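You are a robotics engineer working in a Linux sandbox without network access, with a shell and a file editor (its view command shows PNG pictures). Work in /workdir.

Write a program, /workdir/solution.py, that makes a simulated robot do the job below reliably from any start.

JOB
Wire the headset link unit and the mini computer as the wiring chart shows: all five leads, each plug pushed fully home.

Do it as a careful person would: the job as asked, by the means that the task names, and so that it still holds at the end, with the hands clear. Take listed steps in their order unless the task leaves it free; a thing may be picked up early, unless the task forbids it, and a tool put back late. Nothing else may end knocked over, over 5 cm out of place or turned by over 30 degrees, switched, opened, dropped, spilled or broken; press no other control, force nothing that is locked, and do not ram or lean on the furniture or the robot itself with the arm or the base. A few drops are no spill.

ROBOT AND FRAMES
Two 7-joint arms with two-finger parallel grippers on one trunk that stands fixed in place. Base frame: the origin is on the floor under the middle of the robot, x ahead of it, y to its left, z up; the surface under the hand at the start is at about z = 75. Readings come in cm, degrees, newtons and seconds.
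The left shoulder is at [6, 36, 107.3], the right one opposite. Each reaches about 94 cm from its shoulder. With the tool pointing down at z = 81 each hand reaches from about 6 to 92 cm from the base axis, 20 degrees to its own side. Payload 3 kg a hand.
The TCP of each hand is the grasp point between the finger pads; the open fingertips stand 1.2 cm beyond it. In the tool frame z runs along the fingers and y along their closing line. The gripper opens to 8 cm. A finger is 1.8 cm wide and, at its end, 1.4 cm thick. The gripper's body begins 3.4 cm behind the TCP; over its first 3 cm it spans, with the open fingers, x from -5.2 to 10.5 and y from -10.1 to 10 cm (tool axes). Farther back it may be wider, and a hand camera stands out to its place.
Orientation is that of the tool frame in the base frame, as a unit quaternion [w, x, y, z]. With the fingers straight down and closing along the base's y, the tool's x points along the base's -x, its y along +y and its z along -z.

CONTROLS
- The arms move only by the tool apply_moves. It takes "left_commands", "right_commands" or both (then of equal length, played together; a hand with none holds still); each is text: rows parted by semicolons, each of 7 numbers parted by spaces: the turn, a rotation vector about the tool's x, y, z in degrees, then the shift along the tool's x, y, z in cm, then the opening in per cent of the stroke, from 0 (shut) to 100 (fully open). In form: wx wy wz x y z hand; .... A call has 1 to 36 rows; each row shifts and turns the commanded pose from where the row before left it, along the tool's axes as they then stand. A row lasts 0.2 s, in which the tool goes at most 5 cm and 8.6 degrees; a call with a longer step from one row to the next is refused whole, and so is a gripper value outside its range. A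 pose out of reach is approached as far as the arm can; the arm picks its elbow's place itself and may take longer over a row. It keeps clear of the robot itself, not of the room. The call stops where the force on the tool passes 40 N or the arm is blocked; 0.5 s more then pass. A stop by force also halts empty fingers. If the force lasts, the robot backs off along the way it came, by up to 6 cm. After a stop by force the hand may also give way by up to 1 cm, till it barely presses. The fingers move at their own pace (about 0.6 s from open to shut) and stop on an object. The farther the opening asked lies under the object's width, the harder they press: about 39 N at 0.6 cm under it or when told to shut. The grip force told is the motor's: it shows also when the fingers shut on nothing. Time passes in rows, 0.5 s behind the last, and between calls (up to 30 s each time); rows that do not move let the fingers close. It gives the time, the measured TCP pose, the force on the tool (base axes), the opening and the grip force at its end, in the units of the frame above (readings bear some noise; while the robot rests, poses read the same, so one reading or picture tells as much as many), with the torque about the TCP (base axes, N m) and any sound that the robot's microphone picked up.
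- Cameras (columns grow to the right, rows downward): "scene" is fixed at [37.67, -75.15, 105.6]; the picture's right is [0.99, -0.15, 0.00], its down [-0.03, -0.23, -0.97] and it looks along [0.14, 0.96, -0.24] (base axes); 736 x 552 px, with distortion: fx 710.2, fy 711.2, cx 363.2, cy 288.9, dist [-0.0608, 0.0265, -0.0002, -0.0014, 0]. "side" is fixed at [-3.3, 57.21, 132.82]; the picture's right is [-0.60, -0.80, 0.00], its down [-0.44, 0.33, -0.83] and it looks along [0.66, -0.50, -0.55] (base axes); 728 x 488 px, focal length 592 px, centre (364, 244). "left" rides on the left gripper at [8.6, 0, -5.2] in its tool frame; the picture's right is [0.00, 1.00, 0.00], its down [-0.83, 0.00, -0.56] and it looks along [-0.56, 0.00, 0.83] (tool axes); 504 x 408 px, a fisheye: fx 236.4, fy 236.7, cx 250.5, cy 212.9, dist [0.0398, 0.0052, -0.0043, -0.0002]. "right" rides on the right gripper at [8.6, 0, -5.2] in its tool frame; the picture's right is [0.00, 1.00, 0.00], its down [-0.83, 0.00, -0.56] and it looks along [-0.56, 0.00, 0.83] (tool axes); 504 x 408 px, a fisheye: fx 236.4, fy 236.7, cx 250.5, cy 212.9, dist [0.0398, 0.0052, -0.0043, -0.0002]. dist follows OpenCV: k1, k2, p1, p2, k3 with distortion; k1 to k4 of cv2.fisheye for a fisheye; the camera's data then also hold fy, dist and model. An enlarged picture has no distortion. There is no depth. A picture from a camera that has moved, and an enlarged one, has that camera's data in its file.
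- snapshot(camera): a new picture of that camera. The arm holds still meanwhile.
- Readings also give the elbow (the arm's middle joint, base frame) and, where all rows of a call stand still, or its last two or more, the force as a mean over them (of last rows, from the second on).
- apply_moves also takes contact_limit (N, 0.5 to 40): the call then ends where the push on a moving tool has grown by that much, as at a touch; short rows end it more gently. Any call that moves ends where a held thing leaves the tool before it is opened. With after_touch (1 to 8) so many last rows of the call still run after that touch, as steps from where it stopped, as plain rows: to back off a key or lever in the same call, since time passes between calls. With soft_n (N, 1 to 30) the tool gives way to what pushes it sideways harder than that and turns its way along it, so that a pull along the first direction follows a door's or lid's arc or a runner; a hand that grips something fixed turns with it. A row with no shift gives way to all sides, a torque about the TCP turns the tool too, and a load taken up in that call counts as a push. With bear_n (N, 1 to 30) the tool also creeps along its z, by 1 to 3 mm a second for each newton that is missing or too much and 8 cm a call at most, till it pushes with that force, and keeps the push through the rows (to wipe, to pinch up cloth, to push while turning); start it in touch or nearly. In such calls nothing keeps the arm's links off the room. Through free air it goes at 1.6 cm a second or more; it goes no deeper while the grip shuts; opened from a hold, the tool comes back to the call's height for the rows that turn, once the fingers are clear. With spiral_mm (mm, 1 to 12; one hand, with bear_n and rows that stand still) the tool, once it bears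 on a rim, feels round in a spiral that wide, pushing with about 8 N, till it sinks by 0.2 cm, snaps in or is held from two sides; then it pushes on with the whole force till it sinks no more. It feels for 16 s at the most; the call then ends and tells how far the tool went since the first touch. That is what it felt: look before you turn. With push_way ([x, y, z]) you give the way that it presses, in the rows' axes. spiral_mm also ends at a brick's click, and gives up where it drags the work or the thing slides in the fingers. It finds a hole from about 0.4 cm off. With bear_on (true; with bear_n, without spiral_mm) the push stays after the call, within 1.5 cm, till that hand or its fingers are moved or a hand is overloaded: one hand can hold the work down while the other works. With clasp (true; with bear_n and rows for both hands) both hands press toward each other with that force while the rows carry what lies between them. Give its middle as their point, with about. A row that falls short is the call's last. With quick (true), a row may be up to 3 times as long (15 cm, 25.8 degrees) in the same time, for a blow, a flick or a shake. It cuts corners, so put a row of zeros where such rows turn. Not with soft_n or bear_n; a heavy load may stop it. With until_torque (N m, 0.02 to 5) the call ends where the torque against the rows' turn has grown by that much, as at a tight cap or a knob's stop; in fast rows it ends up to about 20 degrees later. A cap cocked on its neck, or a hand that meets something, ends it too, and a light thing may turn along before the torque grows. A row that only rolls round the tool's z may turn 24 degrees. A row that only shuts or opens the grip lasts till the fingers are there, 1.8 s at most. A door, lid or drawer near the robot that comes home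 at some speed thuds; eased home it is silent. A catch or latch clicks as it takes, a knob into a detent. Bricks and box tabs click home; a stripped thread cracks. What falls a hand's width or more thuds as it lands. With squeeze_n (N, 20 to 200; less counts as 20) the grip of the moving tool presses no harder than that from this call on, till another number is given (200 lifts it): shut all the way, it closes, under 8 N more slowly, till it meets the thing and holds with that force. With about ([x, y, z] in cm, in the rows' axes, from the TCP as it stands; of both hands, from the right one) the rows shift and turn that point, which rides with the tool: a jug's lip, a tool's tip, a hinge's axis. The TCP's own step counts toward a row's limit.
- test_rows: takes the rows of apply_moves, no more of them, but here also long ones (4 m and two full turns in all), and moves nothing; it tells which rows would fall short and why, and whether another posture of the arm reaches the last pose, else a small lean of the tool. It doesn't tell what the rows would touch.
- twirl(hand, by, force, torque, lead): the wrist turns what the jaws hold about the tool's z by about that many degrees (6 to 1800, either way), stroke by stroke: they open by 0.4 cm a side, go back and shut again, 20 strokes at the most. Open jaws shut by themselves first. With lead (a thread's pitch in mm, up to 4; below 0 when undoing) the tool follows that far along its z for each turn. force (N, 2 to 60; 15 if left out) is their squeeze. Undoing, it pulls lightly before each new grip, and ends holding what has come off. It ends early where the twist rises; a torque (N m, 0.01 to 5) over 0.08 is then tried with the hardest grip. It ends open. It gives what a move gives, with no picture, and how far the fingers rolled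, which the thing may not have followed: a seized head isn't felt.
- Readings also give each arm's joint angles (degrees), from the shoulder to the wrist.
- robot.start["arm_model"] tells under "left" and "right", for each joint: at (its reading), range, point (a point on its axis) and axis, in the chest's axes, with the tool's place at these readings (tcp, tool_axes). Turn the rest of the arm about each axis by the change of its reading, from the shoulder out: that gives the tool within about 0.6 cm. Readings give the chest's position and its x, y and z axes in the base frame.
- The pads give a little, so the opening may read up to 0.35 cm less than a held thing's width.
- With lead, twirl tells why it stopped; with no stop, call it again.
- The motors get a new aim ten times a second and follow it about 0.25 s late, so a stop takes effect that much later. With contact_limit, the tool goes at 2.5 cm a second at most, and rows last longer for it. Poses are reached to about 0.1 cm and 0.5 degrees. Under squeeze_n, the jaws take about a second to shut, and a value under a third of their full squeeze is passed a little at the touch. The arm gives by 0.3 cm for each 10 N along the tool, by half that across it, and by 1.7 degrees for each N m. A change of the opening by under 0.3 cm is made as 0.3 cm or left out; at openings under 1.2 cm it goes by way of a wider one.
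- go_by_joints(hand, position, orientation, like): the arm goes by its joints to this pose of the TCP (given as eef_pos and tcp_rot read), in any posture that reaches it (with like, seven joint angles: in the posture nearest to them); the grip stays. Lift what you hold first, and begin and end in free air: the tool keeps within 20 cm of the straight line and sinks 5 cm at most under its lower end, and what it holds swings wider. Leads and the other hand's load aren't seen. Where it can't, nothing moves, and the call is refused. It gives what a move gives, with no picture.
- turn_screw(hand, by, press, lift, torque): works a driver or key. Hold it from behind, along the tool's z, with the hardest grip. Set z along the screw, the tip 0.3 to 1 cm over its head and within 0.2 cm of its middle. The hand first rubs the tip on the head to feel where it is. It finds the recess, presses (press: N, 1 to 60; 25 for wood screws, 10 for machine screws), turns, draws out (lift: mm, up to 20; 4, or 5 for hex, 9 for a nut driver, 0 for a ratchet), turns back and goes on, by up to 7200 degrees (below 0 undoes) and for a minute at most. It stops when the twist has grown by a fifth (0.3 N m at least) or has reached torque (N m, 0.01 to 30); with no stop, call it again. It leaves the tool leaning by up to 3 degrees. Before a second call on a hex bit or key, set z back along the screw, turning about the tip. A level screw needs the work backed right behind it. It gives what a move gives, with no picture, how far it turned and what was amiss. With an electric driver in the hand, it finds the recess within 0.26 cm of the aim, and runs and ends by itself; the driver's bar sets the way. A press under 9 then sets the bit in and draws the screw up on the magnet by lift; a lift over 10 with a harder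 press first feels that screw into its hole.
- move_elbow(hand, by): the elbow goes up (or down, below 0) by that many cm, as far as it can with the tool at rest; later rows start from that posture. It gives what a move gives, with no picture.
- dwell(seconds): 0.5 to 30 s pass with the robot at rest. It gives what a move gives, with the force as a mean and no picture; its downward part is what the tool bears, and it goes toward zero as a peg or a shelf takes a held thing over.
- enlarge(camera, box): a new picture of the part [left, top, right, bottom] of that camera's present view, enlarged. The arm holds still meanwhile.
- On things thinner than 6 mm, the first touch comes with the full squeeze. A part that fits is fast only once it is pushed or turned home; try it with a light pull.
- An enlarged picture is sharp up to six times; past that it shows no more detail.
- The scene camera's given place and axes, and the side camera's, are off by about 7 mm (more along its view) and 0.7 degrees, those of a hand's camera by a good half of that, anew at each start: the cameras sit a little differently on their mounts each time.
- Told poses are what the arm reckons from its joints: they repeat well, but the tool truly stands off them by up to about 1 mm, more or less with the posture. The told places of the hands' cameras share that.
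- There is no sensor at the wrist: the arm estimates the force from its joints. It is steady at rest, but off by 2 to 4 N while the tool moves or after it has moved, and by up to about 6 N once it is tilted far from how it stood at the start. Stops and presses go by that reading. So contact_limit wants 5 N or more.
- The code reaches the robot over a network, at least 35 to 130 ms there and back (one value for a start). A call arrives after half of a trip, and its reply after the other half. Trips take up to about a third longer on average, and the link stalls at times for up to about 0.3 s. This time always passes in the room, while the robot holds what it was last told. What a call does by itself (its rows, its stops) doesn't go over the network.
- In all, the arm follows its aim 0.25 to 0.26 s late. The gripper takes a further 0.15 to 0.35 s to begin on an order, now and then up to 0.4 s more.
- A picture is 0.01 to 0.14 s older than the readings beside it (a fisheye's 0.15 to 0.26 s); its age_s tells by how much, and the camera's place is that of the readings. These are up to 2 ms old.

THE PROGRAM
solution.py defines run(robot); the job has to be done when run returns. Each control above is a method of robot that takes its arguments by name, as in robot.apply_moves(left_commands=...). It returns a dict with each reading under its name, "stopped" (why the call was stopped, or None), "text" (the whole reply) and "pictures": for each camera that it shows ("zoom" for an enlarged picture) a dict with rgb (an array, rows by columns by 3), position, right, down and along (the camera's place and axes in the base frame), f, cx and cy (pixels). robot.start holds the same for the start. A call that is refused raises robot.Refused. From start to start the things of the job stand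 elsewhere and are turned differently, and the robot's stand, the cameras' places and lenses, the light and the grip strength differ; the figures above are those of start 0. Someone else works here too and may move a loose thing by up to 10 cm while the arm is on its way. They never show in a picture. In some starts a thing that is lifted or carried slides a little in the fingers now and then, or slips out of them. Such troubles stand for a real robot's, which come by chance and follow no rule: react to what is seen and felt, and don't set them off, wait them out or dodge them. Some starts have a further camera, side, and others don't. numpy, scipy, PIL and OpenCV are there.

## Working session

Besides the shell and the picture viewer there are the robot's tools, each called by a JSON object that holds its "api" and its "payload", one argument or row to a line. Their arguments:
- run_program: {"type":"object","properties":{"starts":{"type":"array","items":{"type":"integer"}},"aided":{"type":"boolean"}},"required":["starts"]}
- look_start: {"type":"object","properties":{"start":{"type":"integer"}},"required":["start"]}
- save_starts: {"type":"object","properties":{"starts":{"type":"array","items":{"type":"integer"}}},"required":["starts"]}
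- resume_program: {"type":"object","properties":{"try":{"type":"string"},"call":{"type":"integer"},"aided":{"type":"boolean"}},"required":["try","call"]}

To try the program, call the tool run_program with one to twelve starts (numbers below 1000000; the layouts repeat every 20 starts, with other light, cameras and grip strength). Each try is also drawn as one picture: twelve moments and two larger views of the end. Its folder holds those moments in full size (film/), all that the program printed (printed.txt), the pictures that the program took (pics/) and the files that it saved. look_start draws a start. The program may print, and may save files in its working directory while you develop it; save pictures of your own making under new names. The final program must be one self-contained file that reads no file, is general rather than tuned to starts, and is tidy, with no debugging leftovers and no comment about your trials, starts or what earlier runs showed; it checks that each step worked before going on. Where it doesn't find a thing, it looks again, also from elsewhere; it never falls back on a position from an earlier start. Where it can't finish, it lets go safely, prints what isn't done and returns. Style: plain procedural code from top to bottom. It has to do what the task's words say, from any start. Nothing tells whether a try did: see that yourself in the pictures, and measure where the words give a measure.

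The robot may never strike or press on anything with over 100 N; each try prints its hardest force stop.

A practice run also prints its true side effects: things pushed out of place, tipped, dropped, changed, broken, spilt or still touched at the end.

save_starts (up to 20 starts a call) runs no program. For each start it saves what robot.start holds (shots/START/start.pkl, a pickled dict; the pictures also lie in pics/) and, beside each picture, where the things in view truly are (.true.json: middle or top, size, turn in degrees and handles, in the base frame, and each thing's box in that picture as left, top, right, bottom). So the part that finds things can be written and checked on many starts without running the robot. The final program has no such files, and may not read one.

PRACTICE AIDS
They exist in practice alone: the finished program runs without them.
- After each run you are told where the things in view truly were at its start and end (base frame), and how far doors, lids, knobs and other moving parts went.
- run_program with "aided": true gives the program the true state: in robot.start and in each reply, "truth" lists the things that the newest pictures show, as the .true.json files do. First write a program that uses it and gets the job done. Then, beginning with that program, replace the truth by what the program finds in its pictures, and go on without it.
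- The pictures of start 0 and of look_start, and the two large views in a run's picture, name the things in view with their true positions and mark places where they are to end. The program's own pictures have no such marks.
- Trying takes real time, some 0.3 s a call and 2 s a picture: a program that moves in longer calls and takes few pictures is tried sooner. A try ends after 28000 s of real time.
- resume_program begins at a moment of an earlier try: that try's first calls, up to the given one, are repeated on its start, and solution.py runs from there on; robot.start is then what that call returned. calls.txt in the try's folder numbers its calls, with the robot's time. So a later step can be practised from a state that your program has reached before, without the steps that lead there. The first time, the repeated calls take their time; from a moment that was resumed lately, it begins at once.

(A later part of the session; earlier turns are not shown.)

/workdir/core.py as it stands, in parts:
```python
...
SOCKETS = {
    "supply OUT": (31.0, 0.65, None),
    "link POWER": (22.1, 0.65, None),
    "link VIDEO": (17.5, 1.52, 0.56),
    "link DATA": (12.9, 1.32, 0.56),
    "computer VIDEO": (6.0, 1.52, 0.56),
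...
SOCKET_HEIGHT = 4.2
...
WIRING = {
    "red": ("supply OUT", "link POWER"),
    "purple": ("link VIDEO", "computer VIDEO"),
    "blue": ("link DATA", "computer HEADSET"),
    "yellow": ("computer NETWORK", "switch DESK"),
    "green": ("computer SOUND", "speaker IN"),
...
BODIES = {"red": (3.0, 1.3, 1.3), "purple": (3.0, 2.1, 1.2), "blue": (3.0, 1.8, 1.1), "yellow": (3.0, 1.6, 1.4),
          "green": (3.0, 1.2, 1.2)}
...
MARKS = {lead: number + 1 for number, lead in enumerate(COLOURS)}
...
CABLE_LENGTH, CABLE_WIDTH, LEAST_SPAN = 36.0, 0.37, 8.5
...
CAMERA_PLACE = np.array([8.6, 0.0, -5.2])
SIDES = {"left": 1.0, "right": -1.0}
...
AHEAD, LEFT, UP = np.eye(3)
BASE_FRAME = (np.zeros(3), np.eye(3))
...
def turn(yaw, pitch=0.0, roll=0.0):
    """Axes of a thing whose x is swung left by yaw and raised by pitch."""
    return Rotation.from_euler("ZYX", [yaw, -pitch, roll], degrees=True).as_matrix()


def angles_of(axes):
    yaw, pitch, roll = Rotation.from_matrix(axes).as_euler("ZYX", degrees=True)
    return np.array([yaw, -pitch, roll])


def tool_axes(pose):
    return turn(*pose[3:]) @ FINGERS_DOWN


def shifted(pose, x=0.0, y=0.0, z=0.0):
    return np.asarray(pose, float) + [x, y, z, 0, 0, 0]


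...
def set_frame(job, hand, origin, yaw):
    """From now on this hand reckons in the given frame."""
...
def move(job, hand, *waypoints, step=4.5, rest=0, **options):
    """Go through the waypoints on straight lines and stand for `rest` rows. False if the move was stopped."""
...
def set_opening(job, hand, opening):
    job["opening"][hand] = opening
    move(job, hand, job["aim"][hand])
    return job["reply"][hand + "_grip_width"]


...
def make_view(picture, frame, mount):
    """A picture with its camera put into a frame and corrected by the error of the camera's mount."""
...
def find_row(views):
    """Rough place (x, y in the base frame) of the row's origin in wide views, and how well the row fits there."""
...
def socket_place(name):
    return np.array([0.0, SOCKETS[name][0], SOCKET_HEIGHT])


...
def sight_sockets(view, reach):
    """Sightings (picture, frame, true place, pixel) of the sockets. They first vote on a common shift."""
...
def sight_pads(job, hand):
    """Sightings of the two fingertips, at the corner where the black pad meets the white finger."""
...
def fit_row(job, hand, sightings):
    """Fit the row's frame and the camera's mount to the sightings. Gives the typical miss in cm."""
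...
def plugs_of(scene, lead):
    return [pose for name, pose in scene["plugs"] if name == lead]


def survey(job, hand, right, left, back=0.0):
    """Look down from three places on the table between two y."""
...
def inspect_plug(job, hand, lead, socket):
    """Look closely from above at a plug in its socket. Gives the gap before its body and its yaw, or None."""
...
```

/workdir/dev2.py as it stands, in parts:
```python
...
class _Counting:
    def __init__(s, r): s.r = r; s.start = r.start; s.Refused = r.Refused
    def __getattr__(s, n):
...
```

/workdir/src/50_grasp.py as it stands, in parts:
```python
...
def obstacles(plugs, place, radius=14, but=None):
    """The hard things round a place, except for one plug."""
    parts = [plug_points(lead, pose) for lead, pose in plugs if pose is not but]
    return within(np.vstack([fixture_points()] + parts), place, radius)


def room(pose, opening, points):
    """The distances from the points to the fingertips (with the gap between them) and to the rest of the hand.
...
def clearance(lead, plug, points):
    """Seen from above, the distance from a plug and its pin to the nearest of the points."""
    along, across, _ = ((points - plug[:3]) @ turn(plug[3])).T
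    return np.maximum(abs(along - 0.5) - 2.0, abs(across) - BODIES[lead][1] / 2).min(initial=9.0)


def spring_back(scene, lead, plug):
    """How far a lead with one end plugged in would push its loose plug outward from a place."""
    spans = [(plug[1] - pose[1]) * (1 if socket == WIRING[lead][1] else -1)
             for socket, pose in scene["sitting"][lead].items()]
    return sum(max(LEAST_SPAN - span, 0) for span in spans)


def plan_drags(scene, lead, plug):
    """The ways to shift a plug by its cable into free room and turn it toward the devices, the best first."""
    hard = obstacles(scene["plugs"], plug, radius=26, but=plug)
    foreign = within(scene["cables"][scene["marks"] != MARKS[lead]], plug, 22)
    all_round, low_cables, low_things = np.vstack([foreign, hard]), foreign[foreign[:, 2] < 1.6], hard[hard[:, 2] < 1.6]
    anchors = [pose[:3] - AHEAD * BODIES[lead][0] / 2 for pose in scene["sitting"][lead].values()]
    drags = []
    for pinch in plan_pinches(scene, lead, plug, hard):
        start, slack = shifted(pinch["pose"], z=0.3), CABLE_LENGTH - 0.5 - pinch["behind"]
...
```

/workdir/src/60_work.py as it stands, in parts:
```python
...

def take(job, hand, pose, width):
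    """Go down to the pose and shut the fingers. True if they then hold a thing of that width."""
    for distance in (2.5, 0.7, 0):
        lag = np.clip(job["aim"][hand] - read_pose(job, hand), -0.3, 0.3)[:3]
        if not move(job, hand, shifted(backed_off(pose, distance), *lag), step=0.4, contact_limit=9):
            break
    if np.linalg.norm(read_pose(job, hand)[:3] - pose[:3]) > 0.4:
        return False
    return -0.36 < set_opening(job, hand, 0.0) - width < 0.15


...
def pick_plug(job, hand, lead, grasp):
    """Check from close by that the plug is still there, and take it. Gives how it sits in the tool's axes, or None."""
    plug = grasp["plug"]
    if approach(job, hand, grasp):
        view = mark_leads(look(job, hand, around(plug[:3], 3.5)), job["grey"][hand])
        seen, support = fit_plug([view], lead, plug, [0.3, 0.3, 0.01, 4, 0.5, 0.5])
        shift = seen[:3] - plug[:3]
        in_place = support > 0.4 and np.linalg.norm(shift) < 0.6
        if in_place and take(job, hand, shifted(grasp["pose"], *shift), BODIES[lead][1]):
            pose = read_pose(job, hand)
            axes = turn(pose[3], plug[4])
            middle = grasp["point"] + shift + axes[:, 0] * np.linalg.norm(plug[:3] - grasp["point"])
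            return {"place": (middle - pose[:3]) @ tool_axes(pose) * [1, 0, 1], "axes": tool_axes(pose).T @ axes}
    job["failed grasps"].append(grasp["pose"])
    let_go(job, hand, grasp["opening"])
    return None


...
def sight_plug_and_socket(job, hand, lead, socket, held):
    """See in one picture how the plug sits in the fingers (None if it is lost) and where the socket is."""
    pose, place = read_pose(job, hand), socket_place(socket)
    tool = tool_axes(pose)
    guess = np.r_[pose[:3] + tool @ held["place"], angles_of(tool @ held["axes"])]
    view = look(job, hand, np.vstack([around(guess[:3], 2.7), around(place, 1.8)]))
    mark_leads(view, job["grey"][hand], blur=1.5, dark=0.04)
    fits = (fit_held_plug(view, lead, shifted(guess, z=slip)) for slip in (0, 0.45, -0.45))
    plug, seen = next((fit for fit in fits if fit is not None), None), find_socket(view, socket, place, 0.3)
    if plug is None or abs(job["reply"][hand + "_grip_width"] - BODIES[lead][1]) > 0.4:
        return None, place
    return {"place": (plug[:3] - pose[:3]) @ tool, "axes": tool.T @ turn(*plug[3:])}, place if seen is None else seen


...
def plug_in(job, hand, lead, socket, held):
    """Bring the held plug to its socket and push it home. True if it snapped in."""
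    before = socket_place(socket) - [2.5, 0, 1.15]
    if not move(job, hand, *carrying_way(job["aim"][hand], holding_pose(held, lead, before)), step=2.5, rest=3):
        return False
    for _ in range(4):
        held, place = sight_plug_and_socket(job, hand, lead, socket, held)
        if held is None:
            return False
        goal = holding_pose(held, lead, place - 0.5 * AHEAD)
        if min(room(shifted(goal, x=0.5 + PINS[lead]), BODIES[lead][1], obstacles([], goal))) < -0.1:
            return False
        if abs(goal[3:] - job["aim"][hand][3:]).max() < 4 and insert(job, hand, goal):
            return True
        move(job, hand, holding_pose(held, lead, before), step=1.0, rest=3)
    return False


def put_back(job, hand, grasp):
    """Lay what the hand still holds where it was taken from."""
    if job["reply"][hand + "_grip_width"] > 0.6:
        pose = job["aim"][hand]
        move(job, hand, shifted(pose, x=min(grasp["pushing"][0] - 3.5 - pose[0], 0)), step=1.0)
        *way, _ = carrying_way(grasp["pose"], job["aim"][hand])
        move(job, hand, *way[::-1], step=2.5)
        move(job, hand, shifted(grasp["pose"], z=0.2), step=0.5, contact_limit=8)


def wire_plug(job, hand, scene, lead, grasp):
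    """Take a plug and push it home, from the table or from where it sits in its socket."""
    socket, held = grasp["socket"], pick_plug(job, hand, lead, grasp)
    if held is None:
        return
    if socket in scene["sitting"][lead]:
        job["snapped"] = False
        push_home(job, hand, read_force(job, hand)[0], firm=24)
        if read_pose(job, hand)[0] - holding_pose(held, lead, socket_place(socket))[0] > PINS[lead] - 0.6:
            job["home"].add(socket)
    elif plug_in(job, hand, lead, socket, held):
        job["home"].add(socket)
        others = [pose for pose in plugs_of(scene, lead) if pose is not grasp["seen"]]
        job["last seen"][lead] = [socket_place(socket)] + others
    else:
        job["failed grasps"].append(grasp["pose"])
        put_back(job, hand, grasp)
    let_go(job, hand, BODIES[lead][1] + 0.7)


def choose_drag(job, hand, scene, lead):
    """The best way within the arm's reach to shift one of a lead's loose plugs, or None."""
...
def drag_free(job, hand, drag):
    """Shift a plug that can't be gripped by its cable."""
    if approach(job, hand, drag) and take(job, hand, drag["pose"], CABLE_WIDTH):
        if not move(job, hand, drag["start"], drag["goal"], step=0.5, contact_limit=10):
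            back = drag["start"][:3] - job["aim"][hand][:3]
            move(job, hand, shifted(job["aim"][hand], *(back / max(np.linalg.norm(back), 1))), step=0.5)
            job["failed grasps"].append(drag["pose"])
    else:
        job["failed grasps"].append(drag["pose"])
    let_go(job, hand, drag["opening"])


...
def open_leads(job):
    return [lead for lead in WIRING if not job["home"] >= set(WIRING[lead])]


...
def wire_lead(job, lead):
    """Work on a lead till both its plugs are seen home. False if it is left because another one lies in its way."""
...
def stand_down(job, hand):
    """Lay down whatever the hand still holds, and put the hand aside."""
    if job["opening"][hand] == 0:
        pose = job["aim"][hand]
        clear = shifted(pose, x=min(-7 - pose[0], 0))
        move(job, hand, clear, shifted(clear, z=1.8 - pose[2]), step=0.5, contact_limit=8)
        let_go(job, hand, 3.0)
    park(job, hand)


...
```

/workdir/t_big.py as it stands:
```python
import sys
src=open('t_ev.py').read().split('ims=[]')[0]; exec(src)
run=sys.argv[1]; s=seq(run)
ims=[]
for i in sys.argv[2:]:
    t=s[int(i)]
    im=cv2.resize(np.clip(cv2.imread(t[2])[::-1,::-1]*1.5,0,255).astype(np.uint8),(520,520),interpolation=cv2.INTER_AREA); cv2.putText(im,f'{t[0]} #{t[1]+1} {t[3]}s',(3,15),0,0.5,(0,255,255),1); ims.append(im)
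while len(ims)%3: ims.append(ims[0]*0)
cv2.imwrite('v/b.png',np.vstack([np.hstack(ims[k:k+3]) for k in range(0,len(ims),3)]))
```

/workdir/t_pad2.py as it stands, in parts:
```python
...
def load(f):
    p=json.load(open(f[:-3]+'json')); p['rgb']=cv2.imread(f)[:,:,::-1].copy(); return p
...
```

View /workdir/v/a.png

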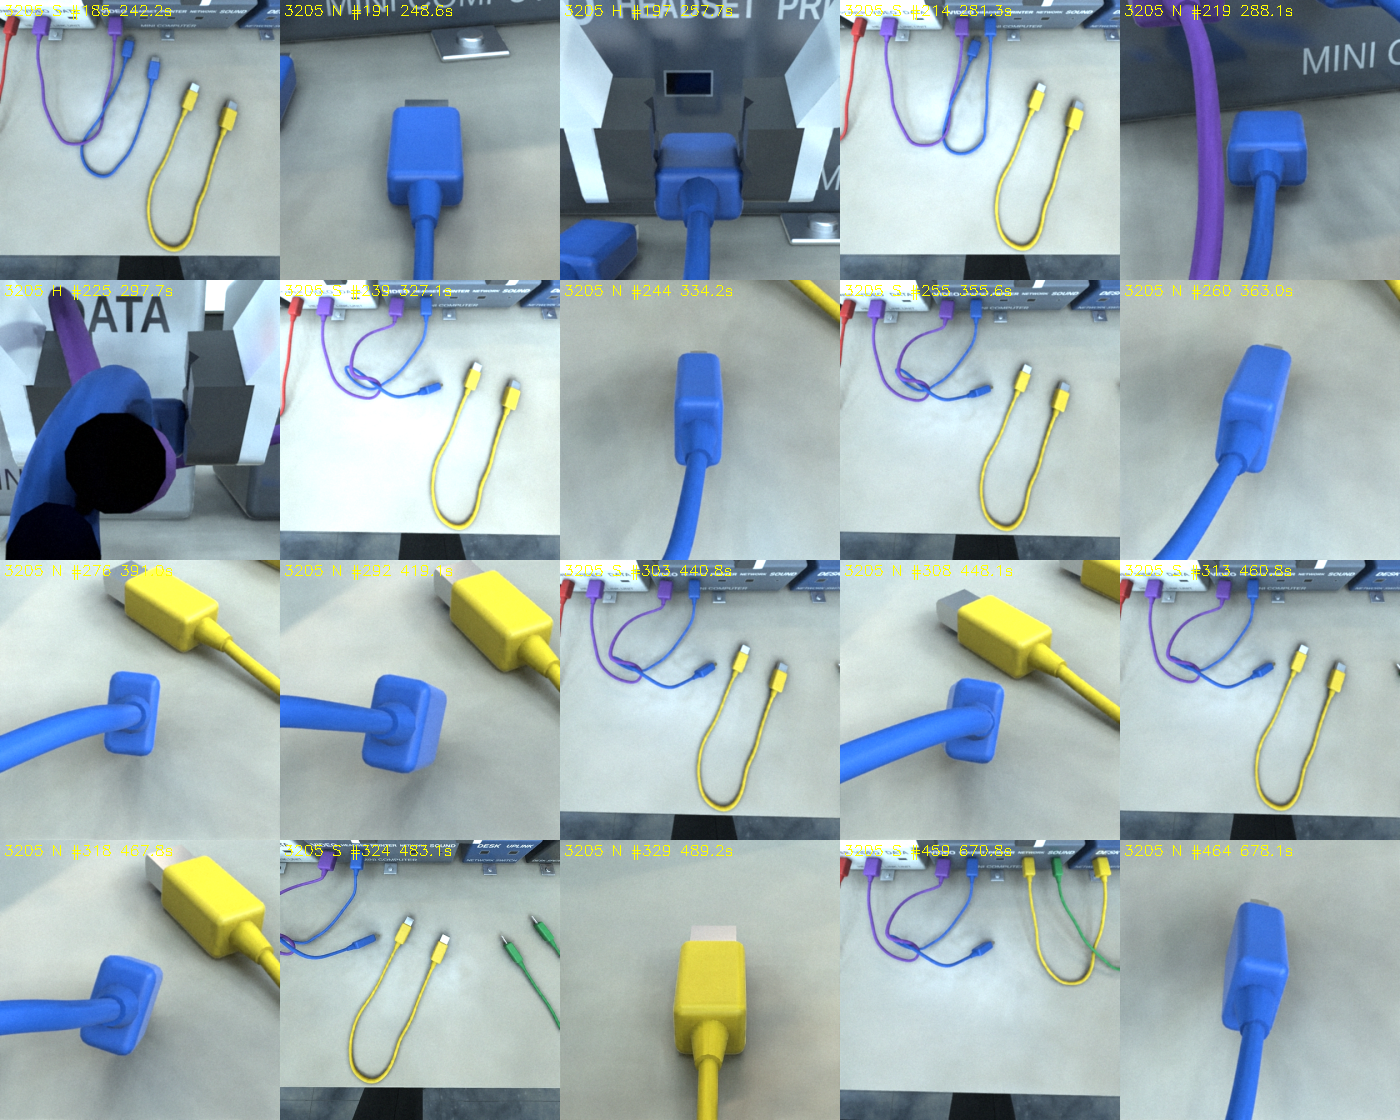

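```bash
cd /workdir && cat dev3.py; echo ------; cat dev4.py; echo -----; cat src/30_row.py | sed -n 60,160p; cat lg.sh brief.sh; ls runs | awk -F_ '{print $1}' | uniq -c | tr '\n' ' '
```

```text
def fk(m, CH, q):
    R=np.eye(3); t=np.zeros(3); pts=[]
    for k in range(7):
        p=np.array(m['point'][k]); a=np.array(m['axis'][k]); pts.append(R@p+t+CH)
        r=Rotation.from_rotvec(a/np.linalg.norm(a)*(q[k]-m['at'][k]),degrees=True).as_matrix()
        t=t+R@(p-r@p); R=R@r
    return R@np.array(m['tcp'])+t+CH, R@np.array(m['tool_axes']).T, pts
def swivel(h,pts):
    s,e,w=pts[1],pts[3],pts[5]; n=(w-s)/np.linalg.norm(w-s); up=UP-n*(UP@n); up/=np.linalg.norm(up); out=np.cross(up,n)*SIDES[h]
    return np.degrees(np.arctan2((e-s)@out,(e-s)@up))
def ik(m,CH,h,pose,sw,q0):
    T=tool_axes(pose)
    def f(q):
        p,R,pts=fk(m,CH,q); return np.r_[p-pose[:3],Rotation.from_matrix(R.T@T).as_rotvec(degrees=True)*0.3,(swivel(h,pts)-sw)*0.1,(q-q0)*1e-4]
    return least_squares(f,q0).x
def run(robot):
    np.set_printoptions(suppress=True, precision=0, linewidth=200)
    h = "left"; m = robot.start["arm_model"][h]; CH = np.array(robot.start["chest position"]); O = np.array([66.5, 5.5, 75.0])
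    job = {"robot": robot, "reply": robot.start, "snapped": False, "aim": {}, "frame": {k: (O, np.eye(3)) for k in SIDES}, "opening": {"left": 2.8, "right": 8}}
    for k in SIDES: job["aim"][k] = read_pose(job, k)
    park(job, "right")
    def tell(goal):
        q = np.array(job["reply"][h + "_joint angles"]); e = read_pose(job, h) - goal
        return "%s sw %3.0f e %.2f %.1f%s" % (" ".join("%4.0f" % a for a in q), swivel(h, fk(m, CH, q)[2]), np.linalg.norm(e[:3]), abs(e[3:]).max(), " SHORT" if "out of reach" in job["reply"]["text"] else "")
    for sw, q0 in ((0, [15, 10, 0, 125, 0, 50, 15]), (-35, [-20, 35, 70, 125, 40, 50, -20]), (45, [70, 40, -70, 125, -40, 50, 40])):
        for x, y, yaw in [(-22,33,0), (-15,33,60), (-15,20,-60), (-22,0,35), (-8,-8,-35), (-22,10,70)]:
            top = np.array([-14, 15, 21, 0, -3, 0.])
            like = ik(m, CH, h, shifted(top, *O), sw, np.array(q0, float))
            xq, yq, zq, wq = Rotation.from_matrix(tool_axes(top)).as_quat()
            try:
                job["reply"] = robot.go_by_joints(hand=h, position=list(top[:3] + O), orientation=[wq, xq, yq, zq], like=list(like))
            except robot.Refused as e:
                print("refused", e); break
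            job["aim"][h] = top
            if x == -22 and y == 33: print("sw", sw, like, tell(top), job["reply"]["time_s"])
            g = np.array([x, y, 4, yaw, 20, 0.]); s = np.array([-7, 20, 6, 0, 20, 0.])
            move(job, h, backed_off(g, 13), g, rest=3); a = tell(g)
            if "SHORT" in a: job["aim"][h] = read_pose(job, h)
            move(job, h, backed_off(g, 4), s, backed_off(s, 10), rest=3)
            print((x, y, yaw), a, "|", tell(backed_off(s, 10)))
------


# ======== development logging
import pickle, time, traceback, os
np.set_printoptions(suppress=True, linewidth=220, precision=2)
_LIMIT = 1400
_J = {}
_OFF = 0
def _log(*a):
    j = _J.get("job")
    t = j["reply"].get("time_s", 0) if j else 0
    line = "%6.1f #%d " % (t, _J.get("n", 0)) + " ".join(str(x) for x in a)
    open("log.txt", "a").write(line + "\n")
def _wrap(name, after, before=None):
    f = globals()[name]
    def g(*a, **k):
        if a and isinstance(a[0], dict) and "robot" in a[0]: _J["job"] = a[0]
        if before: before(*a, **k)
        r = f(*a, **k)
        after(r, *a, **k)
        return r
    globals()[name] = g
class _Counting:
    def __init__(s, r): s.r = r; s.start = {**r.dwell(seconds=0.5), "pictures": {h: r.snapshot(camera=h)["pictures"][h] for h in SIDES}}; s.Refused = r.Refused
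    def __getattr__(s, n):
        f = getattr(s.r, n)
        def g(**k):
            _J["n"] = _J.get("n", 0) + 1
            if _J["n"] > _LIMIT: raise RuntimeError("call limit")
            return f(**k)
        return g
def _strip(v): return {k: x for k, x in v.items() if k not in ("picture", "rgb", "marks", "tints", "shade")} | {"n": v.get("n")}
def _a_look(r, job, hand, pts): r["n"] = _J["n"]; _J.setdefault("views", []).append(r); _J["views"] = _J["views"][-3:]
_wrap("look", _a_look)
def _q(job, hand): return " ".join("%.0f" % a for a in job["reply"][hand + "_joint angles"])
def _a_rows(r, job, hand, poses, **o):
    rep = job["reply"]
    if not r: _log("STOP", hand, rep["stopped"] or [l for l in rep["text"].split("\n") if "out of reach" in l], read_pose(job, hand), "goal", poses[-1], "F", read_force(job, hand), _q(job, hand))
    if "heard" in rep["text"] and ("snap" not in rep["text"] or job["opening"][hand] > 0 or read_pose(job, hand)[0] < -3.5): _log("HEARD", [l for l in rep["text"].split("\n") if "heard" in l])
    if "spiral_mm" in o: _log("  SPIRAL", [l for l in rep["text"].split("\n") if not l.startswith(("left_", "right_", "chest", "time"))], read_pose(job, hand) - poses[-1], read_force(job, hand))
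_wrap("send_rows", _a_rows)
def _a_push(r, job, hand, d, idle): _J.setdefault("trace", []).append("%.2f:%.0f%s" % (r[1], r[0], "*" if "snap" in job["reply"]["text"] else ""))
_wrap("push_ahead", _a_push)
def _a_ease(r, job, hand, *a, **k): _log("  push", " ".join(_J.pop("trace", [])), "F", read_force(job, hand).round(0), _q(job, hand))
_wrap("push_home", _a_ease)
def _a_survey(r, job, hand, *a):
    _log("survey", hand, np.array(a), " ".join("%s%d+%d" % (k[0], len(r["sitting"][k]), len(r["loose"][k])) for k in WIRING if plugs_of(r, k)))
    pickle.dump({"scene": {**r, "cables": r["cables"].astype(np.float32), "marks": r["marks"].astype(np.uint8)}, "views": [_strip(v) for v in _J["views"]], "grey": job["grey"][hand], "args": a}, open("survey%03d.pkl" % _J["n"], "wb"))
_wrap("survey", _a_survey)
_wrap("calibrate", lambda r, job, hand: _log("calibrate", hand, r, job["frame"][hand][0], job["mount"][hand]))
_wrap("set_posture", lambda r, job, hand: _log("posture", hand, _q(job, hand)))
_wrap("note_progress", lambda r, job, scene, lead: _log(" state", lead, "in", np.array([p[0] + 1.5 for p in scene["sitting"][lead].values()]), *[p.round(1) for p in scene["loose"][lead]], "todo", [s for _, s in r]))
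_wrap("choose_grasp", lambda r, job, hand, scene, lead, seen, socket: _log(" plan", socket, r and (r["pose"].round(1), round(r["opening"], 1), round(r["score"], 2), bool(r["clean"]))))
_wrap("in_reach", lambda r, job, hand, poses: r or _log("  UNREACHABLE", poses[:2][-1].round(0)))
def _a_drag(r, job, hand, scene, lead):
    if r is None: scene["loose"][lead] and _log(" DRAG None"); return
    plug = min(scene["loose"][lead], key=lambda p: abs(np.linalg.norm(p[:2] - r["pose"][:2]) - r["behind"]))
    _log(" DRAG", lead, "behind", r["behind"], "score %.1f" % r["score"], r["start"][[0, 1, 3]].round(1), (r["goal"] - r["start"])[[0, 1, 3]].round(1), "from", plug[[0, 1, 3]].round(1), "to", carried_along(plug, r["start"], r["goal"])[[0, 1, 3]].round(1))
_wrap("choose_drag", _a_drag)
def _a_insp(r, job, hand, lead, socket):
    _log(" inspect", socket, r and np.array(r)); _dump_fit(_J["views"][-1], lead, socket, r)
_wrap("inspect_plug", _a_insp)
_wrap("wire_lead", lambda r, job, lead: r or _log(" WAIT", lead, job["in the way"]))
_wrap("take", lambda r, job, hand, pose, w: _log("  take", r, read_pose(job, hand)[:3] - pose[:3], job["reply"][hand + "_grip_width"], w, _q(job, hand)))
def _dump_fit(view, lead, guess, r):
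    pickle.dump({"view": _strip(view), "lead": lead, "guess": guess, "fit": r, "grey": _J["job"]["grey"]}, open("fit%03d.pkl" % _J["n"], "wb"))
def _a_fit(r, views, lead, guess, spread, outlines=None):
    if len(views) == 1 and outlines is None and spread[0] == 0.3:
        _log("  near", r[0] - guess, "support %.2f" % r[1]); _dump_fit(views[0], lead, guess, r)
_wrap("fit_plug", _a_fit)
def _a_held(r, view, lead, guess): _log("  held", None if r is None else r - guess); _dump_fit(view, lead, guess, (guess if r is None else r, 0))
_wrap("fit_held_plug", _a_held)
_wrap("sight_plug_and_socket", lambda r, job, hand, lead, socket, held: _log("  socket", socket, (r[1] - socket_place(socket))[1:], "width", job["reply"][hand + "_grip_width"]))
_wrap("plug_in", lambda r, job, hand, lead, socket, held: _log(" plug_in", socket, r))
_wrap("best_order", lambda r, job, leads: len(leads) > 1 and _log("order", r, "%.0f" % sum(hindrance(job, a, b) for a, b in itertools.combinations(r, 2))))
_run = run
def run(robot):
    t0 = time.time()
    try:
        _run(_Counting(robot))
    except Exception:
        _log(traceback.format_exc()); print(traceback.format_exc()[-600:])
    _log("END real", round(time.time() - t0))
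def calibrate(job, hand):
    o, m = {"left": ([61.38, 5.47, 75.04], [-0.02, -0.2, 1.2, -0.35, -0.04, 0.47]), "right": ([61.42, 5.56, 75.01], [-0.32, -0.21, 0.01, -0.4, -0.12, 0.26])}[hand]
    set_frame(job, hand, o, 0); job["mount"][hand] = np.array(m); job["opening"][hand] = 5.0
    return True
-----
    """The shift (across, down) of a match's peak; None if the peak is weak or on the border."""
    r, c = np.unravel_index(match.argmax(), match.shape)
    if match[r, c] < least or min(r, c) == 0 or max(r, c) == len(match) - 1:
        return None
    cuts = match[r, c - 1:c + 2], match[r - 1:r + 2, c]
    fine = [(before - after) / (2 * (before - 2 * peak + after) - 1e-9) for before, peak, after in cuts]
    return (np.array([c, r]) + fine - (len(match) - 1) / 2) * CELL


def match_socket(view, name, middle, reach):
    """Match a socket as it looks from straight ahead: a black opening in a light rim on its device's front."""
    _, width, height = SOCKETS[name]
    a, b = template_grid(width / 2 + 0.3, (height or width) / 2 + 0.3)
    outside = np.hypot(a, b) - width / 2 if height is None else np.maximum(abs(a) - width / 2, abs(b) - height / 2)
    front = (np.mean(DEVICES[name.split()[0]][3]) - 25) / 95
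    template = np.clip(outside / CELL + 0.5, 0, 1) + (front - 1) * np.clip((outside - 0.09) / CELL + 0.5, 0, 1)
    return match_template(view, template, middle, LEFT, UP, reach)


def find_socket(view, name, middle, reach):
    """Where on the devices' front a socket is seen, or None."""
    match = match_socket(view, name, middle, reach)
    shift = None if match is None else best_shift(match, 0.72)
    return None if shift is None else middle + [0, *shift]


def sight_sockets(view, reach):
    """Sightings (picture, frame, true place, pixel) of the sockets. They first vote on a common shift."""
    matches = [match_socket(view, name, socket_place(name), reach) for name in SOCKETS]
    near = np.ones((int(0.25 / CELL),) * 2)
    votes = [cv2.dilate(np.maximum(match, 0) ** 3, near) + 0.1 * match for match in matches if match is not None]
    shift = best_shift(sum(votes), 0.5) if votes else None
    if shift is None:
        return []
    seen = {name: find_socket(view, name, socket_place(name) + [0, *shift], 0.26) for name in SOCKETS}
    return [(view["picture"], None, socket_place(name), project(view, place))
            for name, place in seen.items() if place is not None]


def sight_pads(job, hand):
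    """Sightings of the two fingertips, at the corner where the black pad meets the white finger."""
    pose = read_pose(job, hand)
    tool = tool_axes(pose)
    view = look(job, hand, around(pose[:3], job["opening"][hand] / 2 + 3.2))
    a, b = template_grid(0.6, 0.5)
    template = np.where((a > 0.45) | (b > 0), 0.45, a > 0)
    sightings = []
    for outward in (tool[:, 1], -tool[:, 1]):
        corner = pose[:3] + tool @ [0.9, 0, 0.95] + outward * (job["reply"][hand + "_grip_width"] / 2 + 0.96)
        match = match_template(view, template, corner, outward, tool[:, 2], 0.7)
        shift = None if match is None else best_shift(match, 0.8)
        if shift is not None:
            pixel = project(view, corner + shift[0] * outward + shift[1] * tool[:, 2])
            sightings.append((view["picture"], job["frame"][hand], corner, pixel))
    return sightings


def fit_row(job, hand, sightings):
    """Fit the row's frame and the camera's mount to the sightings. Gives the typical miss in cm."""
    def misses(values):
        out = []
        for picture, frame, place, pixel in sightings:
            view = make_view(picture, frame or (values[:3], turn(values[3])), values[4:])
            out += list((project(view, place) - pixel) / view["focal"] * np.linalg.norm(place - view["place"]) / 0.015)
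        return np.r_[out, values[4:7] / [0.25, 0.25, 0.6], values[7:] / 0.3, values[3] / 2.0]

    origin, axes = job["frame"][hand]
    fit = least_squares(misses, np.r_[origin, angles_of(axes)[0], job["mount"][hand]], loss="soft_l1")
    set_frame(job, hand, fit.x[:3], fit.x[3])
    job["mount"][hand] = fit.x[4:]
    return np.median(np.abs(fit.fun[:-7])) * 0.015


def calibrate(job, hand):
    """Look at this hand's half of the sockets from several sides and at its fingers. That fixes row and camera."""
    side = SIDES[hand]
    stations = [(25, 0, 22), (14, 25, 22), (17, 0, 38), (19, -25, 22), (6, 0, 22), (12, 0, 0),
                (20, 10, 35), (10, -10, 35), (26, 0, 35), (18, 15, 8), (22, -15, 8), (8, 15, 12)]
    sockets, pads, good_views = [], [], 0
    job["opening"][hand] = 5.0
    for y, yaw, tilt in stations:
        target = np.array([0, side * y, SOCKET_HEIGHT])
        station = viewing_pose(target - 21 * turn(side * yaw, tilt - 66)[:, 0], side * yaw, tilt)
        if not in_reach(job, hand, [station]):
            continue
        travel(job, hand, station)
        found = sight_sockets(look(job, hand, around(target, 11)), 0.5 if len(sockets) > 5 else 1.5)
        sockets += found
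        good_views += len(found) >= 2
        if good_views >= 5 and len(pads) < 2:
            travel(job, hand, [-14, side * y, 20, 0, -20, 0])
            pads = sight_pads(job, hand)
        if sockets and fit_row(job, hand, sockets + pads) < 0.03 and (len(pads) == 2 or good_views >= 8):
            return True
    return False
#!/bin/bash
# lg.sh run [grep -E pattern]
sed 's/np.float64//g; s/array//g; s/  */ /g; s/\[ /[/g; s/the force on the tool changed by as much as was asked; the commanded pose now lies on the row.s line, as far along as the tool got/touch/' runs/$1/log.txt | grep -E "${2:-.}" | cut -c1-${3:-200}
#!/bin/bash
# brief.sh run...: only what is irregular
for r in "$@"; do echo "== $r $(./lg.sh $r 'order' | head -1 | cut -d'(' -f2)"; ./lg.sh $r 'plan.*False|plan.*None|DRAG|WAIT|SPIRAL|STOP|take False|held None|plug_in.*False|UNREA|HEARD|END|Error|calibrate.*False' 400 | sed -E 's/stopped in row//; s/PINCH \{.pose.: /PINCH/; s/ \((left|right) hand\)//; s/; the commanded pose is now the measured one//; s/\(the readings are from after the stop\)//; s/the force on the tool passed its limit at/FORCE/; s/it sank and bears again, or is held from two sides/spiral/; s/out of reach, approached as far as the arm can/OOR/; s/\(1 is at the shoulder\)//; s/([0-9]\.[0-9]{2})[0-9]+/\1/g; s/[][()]//g; s/, / /g' | cut -c1-${W:-140} | awk '/UNREACH/{u++;next}{print}END{if(u)print "  unreachable x" u}'; done
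      1 002       1 003       1 004       1 005       1 006       1 007       2 008       6 009       2 010       1 011       1 012       4 013       8 014       4 015      10 016      12 017      12 021      10 022      12 023       1 024       1 025      10 026      10 027       3 028      10 029 
```

```bash
cd /workdir && python3 t_big.py 029_start3205 34 35 36 39 40 41; ls runs/029_start3205/pics | sed -n 1,30p | tr '\n' ' '; ls runs/029_start3205/pics | wc -l; head -3 runs/029_start3205/calls.txt
```

```text
000_left.json 000_left.png 000_right.json 000_right.png 000_scene.json 000_scene.png 000_side.json 000_side.png 003_left.json 003_left.png 004_right.json 004_right.png 012_zoom.json 012_zoom.png 015_zoom.json 015_zoom.png 018_zoom.json 018_zoom.png 022_zoom.json 022_zoom.png 025_zoom.json 025_zoom.png 028_zoom.json 028_zoom.png 030_zoom.json 030_zoom.png 032_zoom.json 032_zoom.png 035_zoom.json 035_zoom.png 532
1 1.0 s apply_moves
2 2.0 s apply_moves
3 2.1 s snapshot
```

View /workdir/v/b.png

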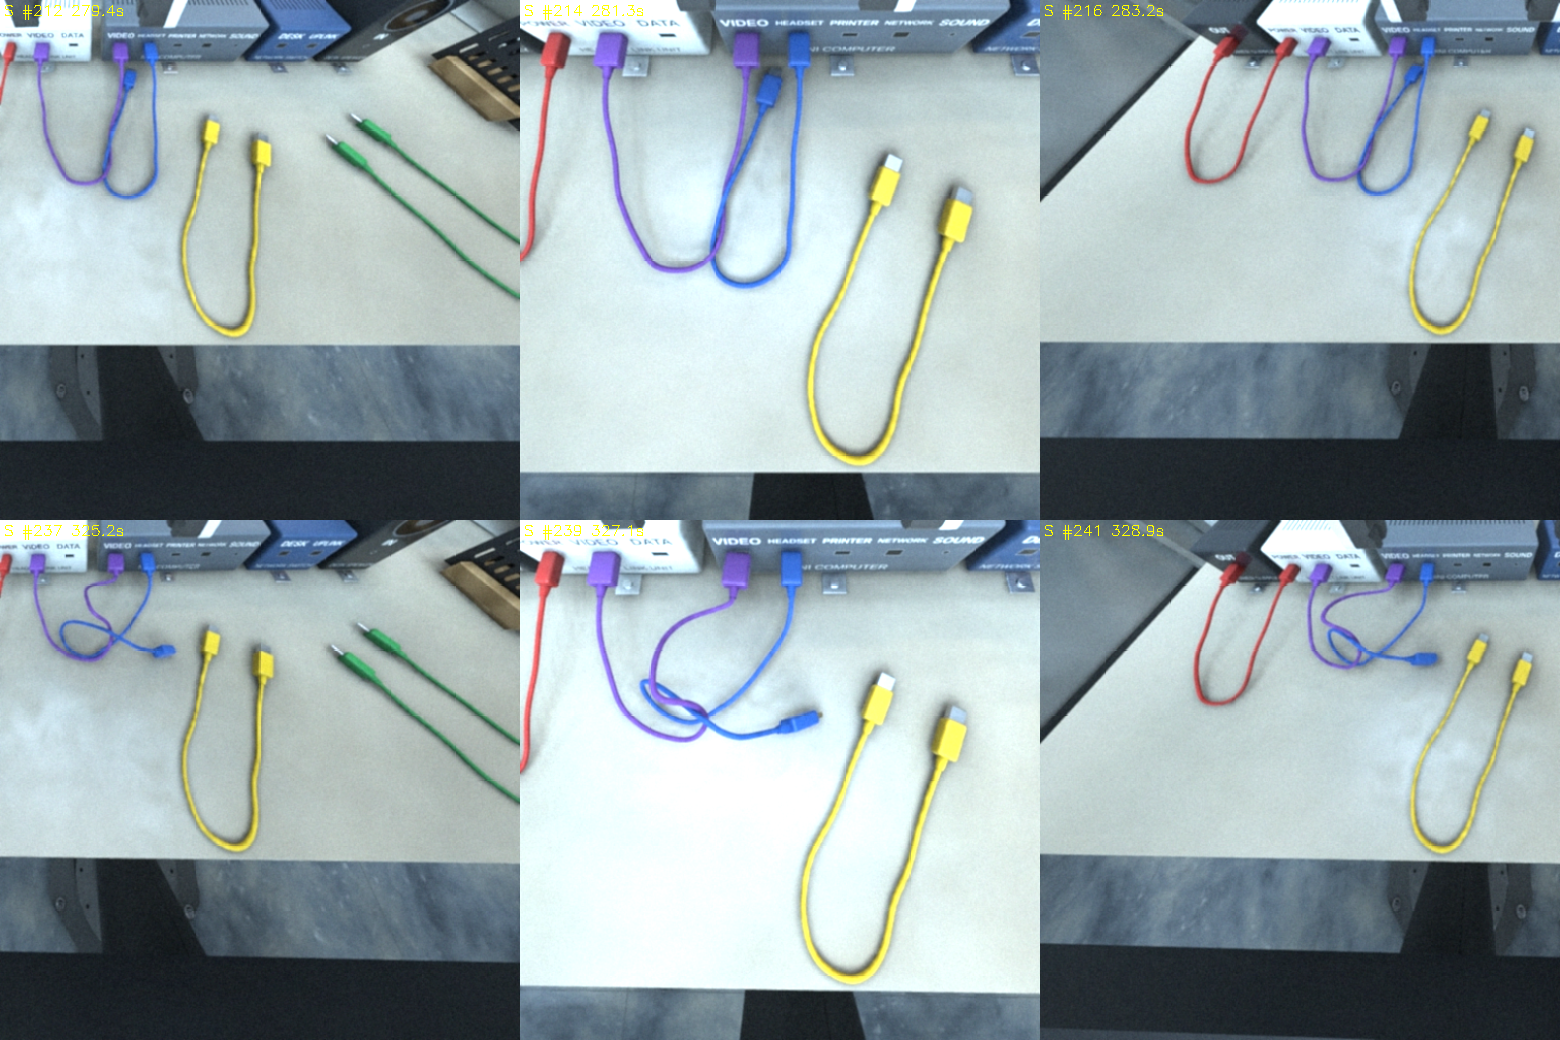

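```bash
cd /workdir && cat runs/029_start3205/pics/012_zoom.json; echo; cat runs/029_start3205/pics/000_left.json; echo; sed -n 1,52p runs/029_start3205/calls.txt | awk '{printf "%s:%s ",$1,$4}'; sed -n 1,58p src/30_row.py
```

```text
{"position": [41.08, 25.8, 93.82], "right": [-0.0007, 1.0, 0.0025], "down": [0.559, -0.0016, 0.8291], "along": [0.8291, 0.002, -0.559], "f": 355.0, "cx": 253.0, "cy": 347.4, "age_s": 0.209}
{"position": [43.62, 22.38, 104.26], "right": [-0.0008, 1.0, -0.0002], "down": [0.8265, 0.0008, 0.5631], "along": [0.5631, 0.0003, -0.8265], "f": 236.4, "cx": 250.5, "cy": 212.9, "fy": 236.7, "dist": [0.0398, 0.0052, -0.0043, -0.0002], "model": "fisheye", "age_s": 0.218}
1:apply_moves 2:apply_moves 3:snapshot 4:snapshot 5:apply_moves 6:apply_moves 7:go_by_joints 8:test_rows 9:apply_moves 10:enlarge 11:test_rows 12:apply_moves 13:enlarge 14:test_rows 15:apply_moves 16:enlarge 17:test_rows 18:apply_moves 19:enlarge 20:test_rows 21:apply_moves 22:enlarge 23:apply_moves 24:enlarge 25:apply_moves 26:enlarge 27:apply_moves 28:enlarge 29:apply_moves 30:enlarge 31:apply_moves 32:apply_moves 33:go_by_joints 34:test_rows 35:apply_moves 36:enlarge 37:test_rows 38:apply_moves 39:enlarge 40:test_rows 41:apply_moves 42:enlarge 43:test_rows 44:apply_moves 45:enlarge 46:test_rows 47:apply_moves 48:enlarge 49:apply_moves 50:enlarge 51:apply_moves 52:enlarge 

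# ---------------------------------------------------------------- the row of devices

def row_pattern():
    """Points on the devices and on the table round them, with their colours."""
    points, colours = [], []
    for right, left, height, colour in DEVICES.values():
        for y in np.arange(right + 0.6, left - 0.5, 1.2):
            points += [(x, y, height) for x in (0.6, 3.0, 5.0, DEVICE_DEPTH - 1.0)]
            points += [(0, y, z) for z in (0.6, 2.8, height - 0.6)]
            points += [(x, y, 0) for x in (-0.7, -1.5, -3.0, -5.0)]
            colours += [colour] * 7 + [TABLE_COLOUR] * 4
    return np.array(points, float), np.array(colours, float)


def find_row(views):
    """Rough place (x, y in the base frame) of the row's origin in wide views, and how well the row fits there."""
    points, colours = row_pattern()
    wanted = np.log(colours)
    wanted = wanted - 0.5 * wanted.mean(1, keepdims=True)
    best, score = np.array([65.0, 0.0]), -1.0
    for reach, pitch in ((25.0, 1.25), (1.5, 0.25)):
        offsets = np.arange(-reach, reach + 0.01, pitch)
        places = np.array([(best[0] + dx, best[1] + dy, TABLE_HEIGHT) for dx in offsets for dy in offsets])
        scores = np.zeros(len(places))
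        for view in views:
            seen = sample(view["rgb"], project(view, places[:, None] + points)).astype(float)
            weight = (seen.sum(2, keepdims=True) > 25) + 1e-6
            seen = np.log(seen + 5)
            seen = seen - 0.5 * seen.mean(2, keepdims=True)
            a, b = (c - (c * weight).sum(1, keepdims=True) / weight.sum(1, keepdims=True) for c in (seen, wanted))
            ab, aa, bb = ((product * weight).sum((1, 2)) for product in (a * b, a * a, b * b))
            scores += ab / np.sqrt(aa * bb + 1e-9) * np.sqrt(weight.mean((1, 2))) / len(views)
        best, score = places[scores.argmax(), :2], scores.max()
    return best, score


def socket_place(name):
    return np.array([0.0, SOCKETS[name][0], SOCKET_HEIGHT])


def template_grid(half_width, half_height):
    counts = int(half_width / CELL), int(half_height / CELL)
    return np.meshgrid(*(np.arange(-count, count + 1) * CELL for count in counts))


def match_template(view, template, middle, across, down, reach):
    """How well a flat template matches at each shift of up to `reach` from `middle`; None if that is out of view."""
    height, width = np.array(template.shape) * CELL + 2 * reach
    corner = middle - across * (width - CELL) / 2 - down * (height - CELL) / 2
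    pixels = project(view, plane_grid(corner, across, down, width, height, CELL))
    if pixels.min() < 0 or (pixels > np.array(view["rgb"].shape[1::-1]) - 1).any():
        return None
    template = cv2.GaussianBlur(template.astype(np.float32), (0, 0), 0.04 / CELL)
    return cv2.matchTemplate(sample(view["rgb"].astype(np.float32).mean(2), pixels), template, cv2.TM_CCOEFF_NORMED)
```

```bash
cd /workdir && cat > t_recal.py <<'E'
"""offline re-calibration of a finished run from its saved pictures"""
import sys,glob,json,numpy as np,cv2
import core
from core import *
np.set_printoptions(suppress=True,precision=3,linewidth=200)
def pic(f):
    j=json.load(open(f)); j['rgb']=cv2.imread(f[:-4]+'png')[...,::-1].copy(); return j
def recal(run):
    L=[l.split() for l in open(f'runs/{run}/calls.txt') if l.split() and l.split()[0].isdigit()]
    calls=[k+1 for k,l in enumerate(L) if l[-1]=='enlarge']; joints=[k+1 for k,l in enumerate(L) if l[-1]=='go_by_joints']
    F=sorted(glob.glob(f'runs/{run}/pics/*_zoom.json'),key=lambda f:int(f.split('/')[-1].split('_')[0]))
    wide=[pic(sorted(glob.glob(f'runs/{run}/pics/*_{h}.json'))[1]) for h in SIDES]
    place,_=find_row([make_view(p,BASE_FRAME,np.zeros(6)) for p in wide])
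    out={}
    for hand,j0 in zip(SIDES,joints):
        job={'frame':{hand:(np.array([*place,75.0]),np.eye(3))},'mount':{hand:np.zeros(6)},'aim':{hand:np.zeros(6)},'opening':{hand:5.0}}
        first=pic(f'runs/{run}/pics/000_{hand}.json'); A=np.array([first[k] for k in('right','down','along')]).T
        sockets=[];pads=[]
        for c,f in zip(calls,F):
            if c<j0: continue
            p=pic(f); z=p['position'][2]-75
            if abs(z-27)<0.7: break
            view=make_view(p,job['frame'][hand],job['mount'][hand])
            if L[c-3][-1]=='test_rows': sockets+=sight_sockets(view,0.5 if len(sockets)>5 else 1.5)
            else:
                o,ax=job['frame'][hand]; t=np.radians(-20)
                cam=np.array([[0,1,0],[-0.8265,0,-0.5631],[-0.5631,0,0.8265]]).T
                ax2=np.array([p[k] for k in('right','down','along')]).T
                tool=tool_axes([0,0,0,0,-20,0]); pose=np.r_[ax.T@(np.array(p['position'])-o)-tool@CAMERA_PLACE,0,-20,0]
                job['reply']={hand+'_grip_width':5.0}
                core.read_pose=lambda j,h:pose; core.look=lambda j,h,q:view
                pads=core.sight_pads(job,hand)
            if sockets: m=fit_row(job,hand,sockets+pads)
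        out[hand]=([*job['frame'][hand][0].round(3)],round(angles_of(job['frame'][hand][1])[0],3),[*job['mount'][hand].round(3)]); print(hand,len(sockets),len(pads),m)
    return json.loads(json.dumps(out))
if __name__=='__main__': print(recal(sys.argv[1]))
E
python3 t_recal.py 029_start3205
```

```text
left 20 2 0.008520724484201547
right 21 2 0.010135637492333097
{'left': [[56.529, 0.646, 75.05], 0.153, [0.018, 0.148, 0.81, -0.655, 0.203, 0.031]], 'right': [[56.476, 0.572, 75.047], 0.056, [-0.343, 0.098, -0.521, -0.559, -0.199, -0.057]]}
```

```bash
cd /workdir && python3 - <<'E'
p='src/60_work.py'; s=open(p).read()
def rep(a,b):
    global s
    assert s.count(a)==1,a
    s=s.replace(a,b)
rep('''def take(job, hand, pose, width):
    """Go down to the pose and shut the fingers. True if they then hold a thing of that width."""''','''def take(job, hand, pose, widths):
    """Go down to the pose and shut the fingers. True if they then hold a thing of one of those widths."""''')
rep('''    return -0.36 < set_opening(job, hand, 0.0) - width < 0.15
''','''    opening = set_opening(job, hand, 0.0)
    return any(-0.36 < opening - width < 0.15 for width in widths)
''')
rep('''shifted(grasp["pose"], *shift), BODIES[lead][1]):''','''shifted(grasp["pose"], *shift), BODIES[lead][1:]):''')
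rep('''take(job, hand, drag["pose"], CABLE_WIDTH)''','''take(job, hand, drag["pose"], [CABLE_WIDTH])''')
rep('''(None if it is lost) and where the socket is."""''','''(None if it isn't seen) and where the socket is."""''')
rep('''    if plug is None or abs(job["reply"][hand + "_grip_width"] - BODIES[lead][1]) > 0.4:
        return None, place
    return {"place": (plug[:3] - pose[:3]) @ tool, "axes": tool.T @ turn(*plug[3:])}, place if seen is None else seen
''','''    if plug is None:
        return None, place
    return {"place": (plug[:3] - pose[:3]) @ tool, "axes": tool.T @ turn(*plug[3:])}, place if seen is None else seen
''')
rep('''    """Bring the held plug to its socket and push it home. True if it snapped in."""
    before = socket_place(socket) - [2.5, 0, 1.15]
''','''    """Bring the held plug to its socket and push it home. True if it snapped in.

    A plug that is hidden by cables gets one attempt by touch; one that is lost or held on its edge gets none.
    """
    before, hidden = socket_place(socket) - [2.5, 0, 1.15], 0
''')
rep('''        held, place = sight_plug_and_socket(job, hand, lead, socket, held)
        if held is None:
            return False
''','''        seen, place = sight_plug_and_socket(job, hand, lead, socket, held)
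        held, hidden = seen or held, hidden + (seen is None)
        if hidden > 1 or abs(job["reply"][hand + "_grip_width"] - BODIES[lead][1]) > 0.4:
            return False
''')
i=s.index('def put_back('); j=s.index('def wire_plug(')
s=s[:i]+'''def lay_down(job, hand, spot):
    """Draw what the hand holds back from the devices, bring it over a pose, and lower it till it is there or bears."""
    pose = job["aim"][hand]
    back = shifted(pose, x=min(spot[0] - pose[0], 0))
    move(job, hand, back, [*spot[:2], pose[2], *spot[3:]], spot, step=0.5, contact_limit=8)


'''+s[j:]
rep('''    elif plug_in(job, hand, lead, socket, held):
        job["home"].add(socket)
        others = [pose for pose in plugs_of(scene, lead) if pose is not grasp["seen"]]
        job["last seen"][lead] = [socket_place(socket)] + others
    else:
        job["failed grasps"].append(grasp["pose"])
        put_back(job, hand, grasp)
''','''    else:
        others = [pose for pose in plugs_of(scene, lead) if pose is not grasp["seen"]]
        job["last seen"][lead] = [socket_place(socket)] + others
        if plug_in(job, hand, lead, socket, held):
            job["home"].add(socket)
        elif job["reply"][hand + "_grip_width"] > 0.6:
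            job["failed grasps"].append(grasp["pose"])
            lay_down(job, hand, clearest_spot(scene, lead, grasp))
''')
rep('''        clear = shifted(pose, x=min(-7 - pose[0], 0))
        move(job, hand, clear, shifted(clear, z=1.8 - pose[2]), step=0.5, contact_limit=8)
''','''        lay_down(job, hand, shifted(pose, x=min(-7 - pose[0], 0), z=1.8 - pose[2]))
''')
open(p,'w').write(s)
p='src/50_grasp.py'; s=open(p).read()
rep('''def plan_drags(''','''def clearest_spot(scene, lead, grasp):
    """The pose that lays a grasp's plug in free room before its socket, where its own cable turns it right way up."""
    place = socket_place(grasp["socket"]) - AHEAD * BODIES[lead][0] / 2
    hard = obstacles(scene["plugs"], place, radius=26, but=grasp["seen"])
    all_round, spots = np.vstack([hard, scene["cables"][scene["marks"] != MARKS[lead]]]), []
    for x, y in itertools.product(range(-5, -15, -2), range(-6, 7)):
        shift = [x, y, 1.3 - SOCKET_HEIGHT]
        plug, pose = np.r_[place + shift, 0, 0, 0], shifted(grasp["pushing"], *shift)
        gain = min(clearance(lead, plug, all_round), 2.6) - 0.6 * spring_back(scene, lead, plug)
        spots.append((gain + 4 * min(*room(pose, 3.0, hard), 0.5) - 0.05 * np.hypot(x, 2 * y), pose))
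    return max(spots, key=lambda spot: spot[0])[1]


def plan_drags(''')
open(p,'w').write(s)
E
cat > dev5_tail.py <<'E'
_CAL = {'left': [[56.529, 0.646, 75.05], 0.153, [0.018, 0.148, 0.81, -0.655, 0.203, 0.031]], 'right': [[56.476, 0.572, 75.047], 0.056, [-0.343, 0.098, -0.521, -0.559, -0.199, -0.057]]}
def find_devices(job):
    for hand in SIDES:
        o, yaw, m = _CAL[hand]; set_frame(job, hand, o, yaw); job["mount"][hand] = np.array(m); job["opening"][hand] = 4.5
    job["home"] |= set(SOCKETS) - {"link DATA"}
    return True
def wire_all(job):
    survey(job, "left", -9, 43)
    for _ in range(3):
        wire_lead(job, "blue")
        if not open_leads(job): break
    for s in WIRING["blue"] + WIRING["purple"]: inspect_plug(job, "left", "blue" if s in WIRING["blue"] else "purple", s)
E
sed -i 's/^_wrap("plug_in", /_wrap("lay_down", lambda r, job, hand, spot: _log(" LAY", spot.round(1), read_pose(job, hand).round(1)))\n&/' dev2.py
(sed 's/s.start = r.start;/s.start = {**r.dwell(seconds=0.5), "pictures": {h: r.snapshot(camera=h)["pictures"][h] for h in SIDES}};/' dev2.py; cat dev5_tail.py) > dev5.py; ./mk.sh dev5.py; awk 'length>120' core.py; sed -n 208,212p runs/029_start3205/calls.txt
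```

```text
208 268.8 s apply_moves
209 270.0 s apply_moves
210 277.6 s apply_moves
211 279.4 s apply_moves
212 279.4 s enlarge
```

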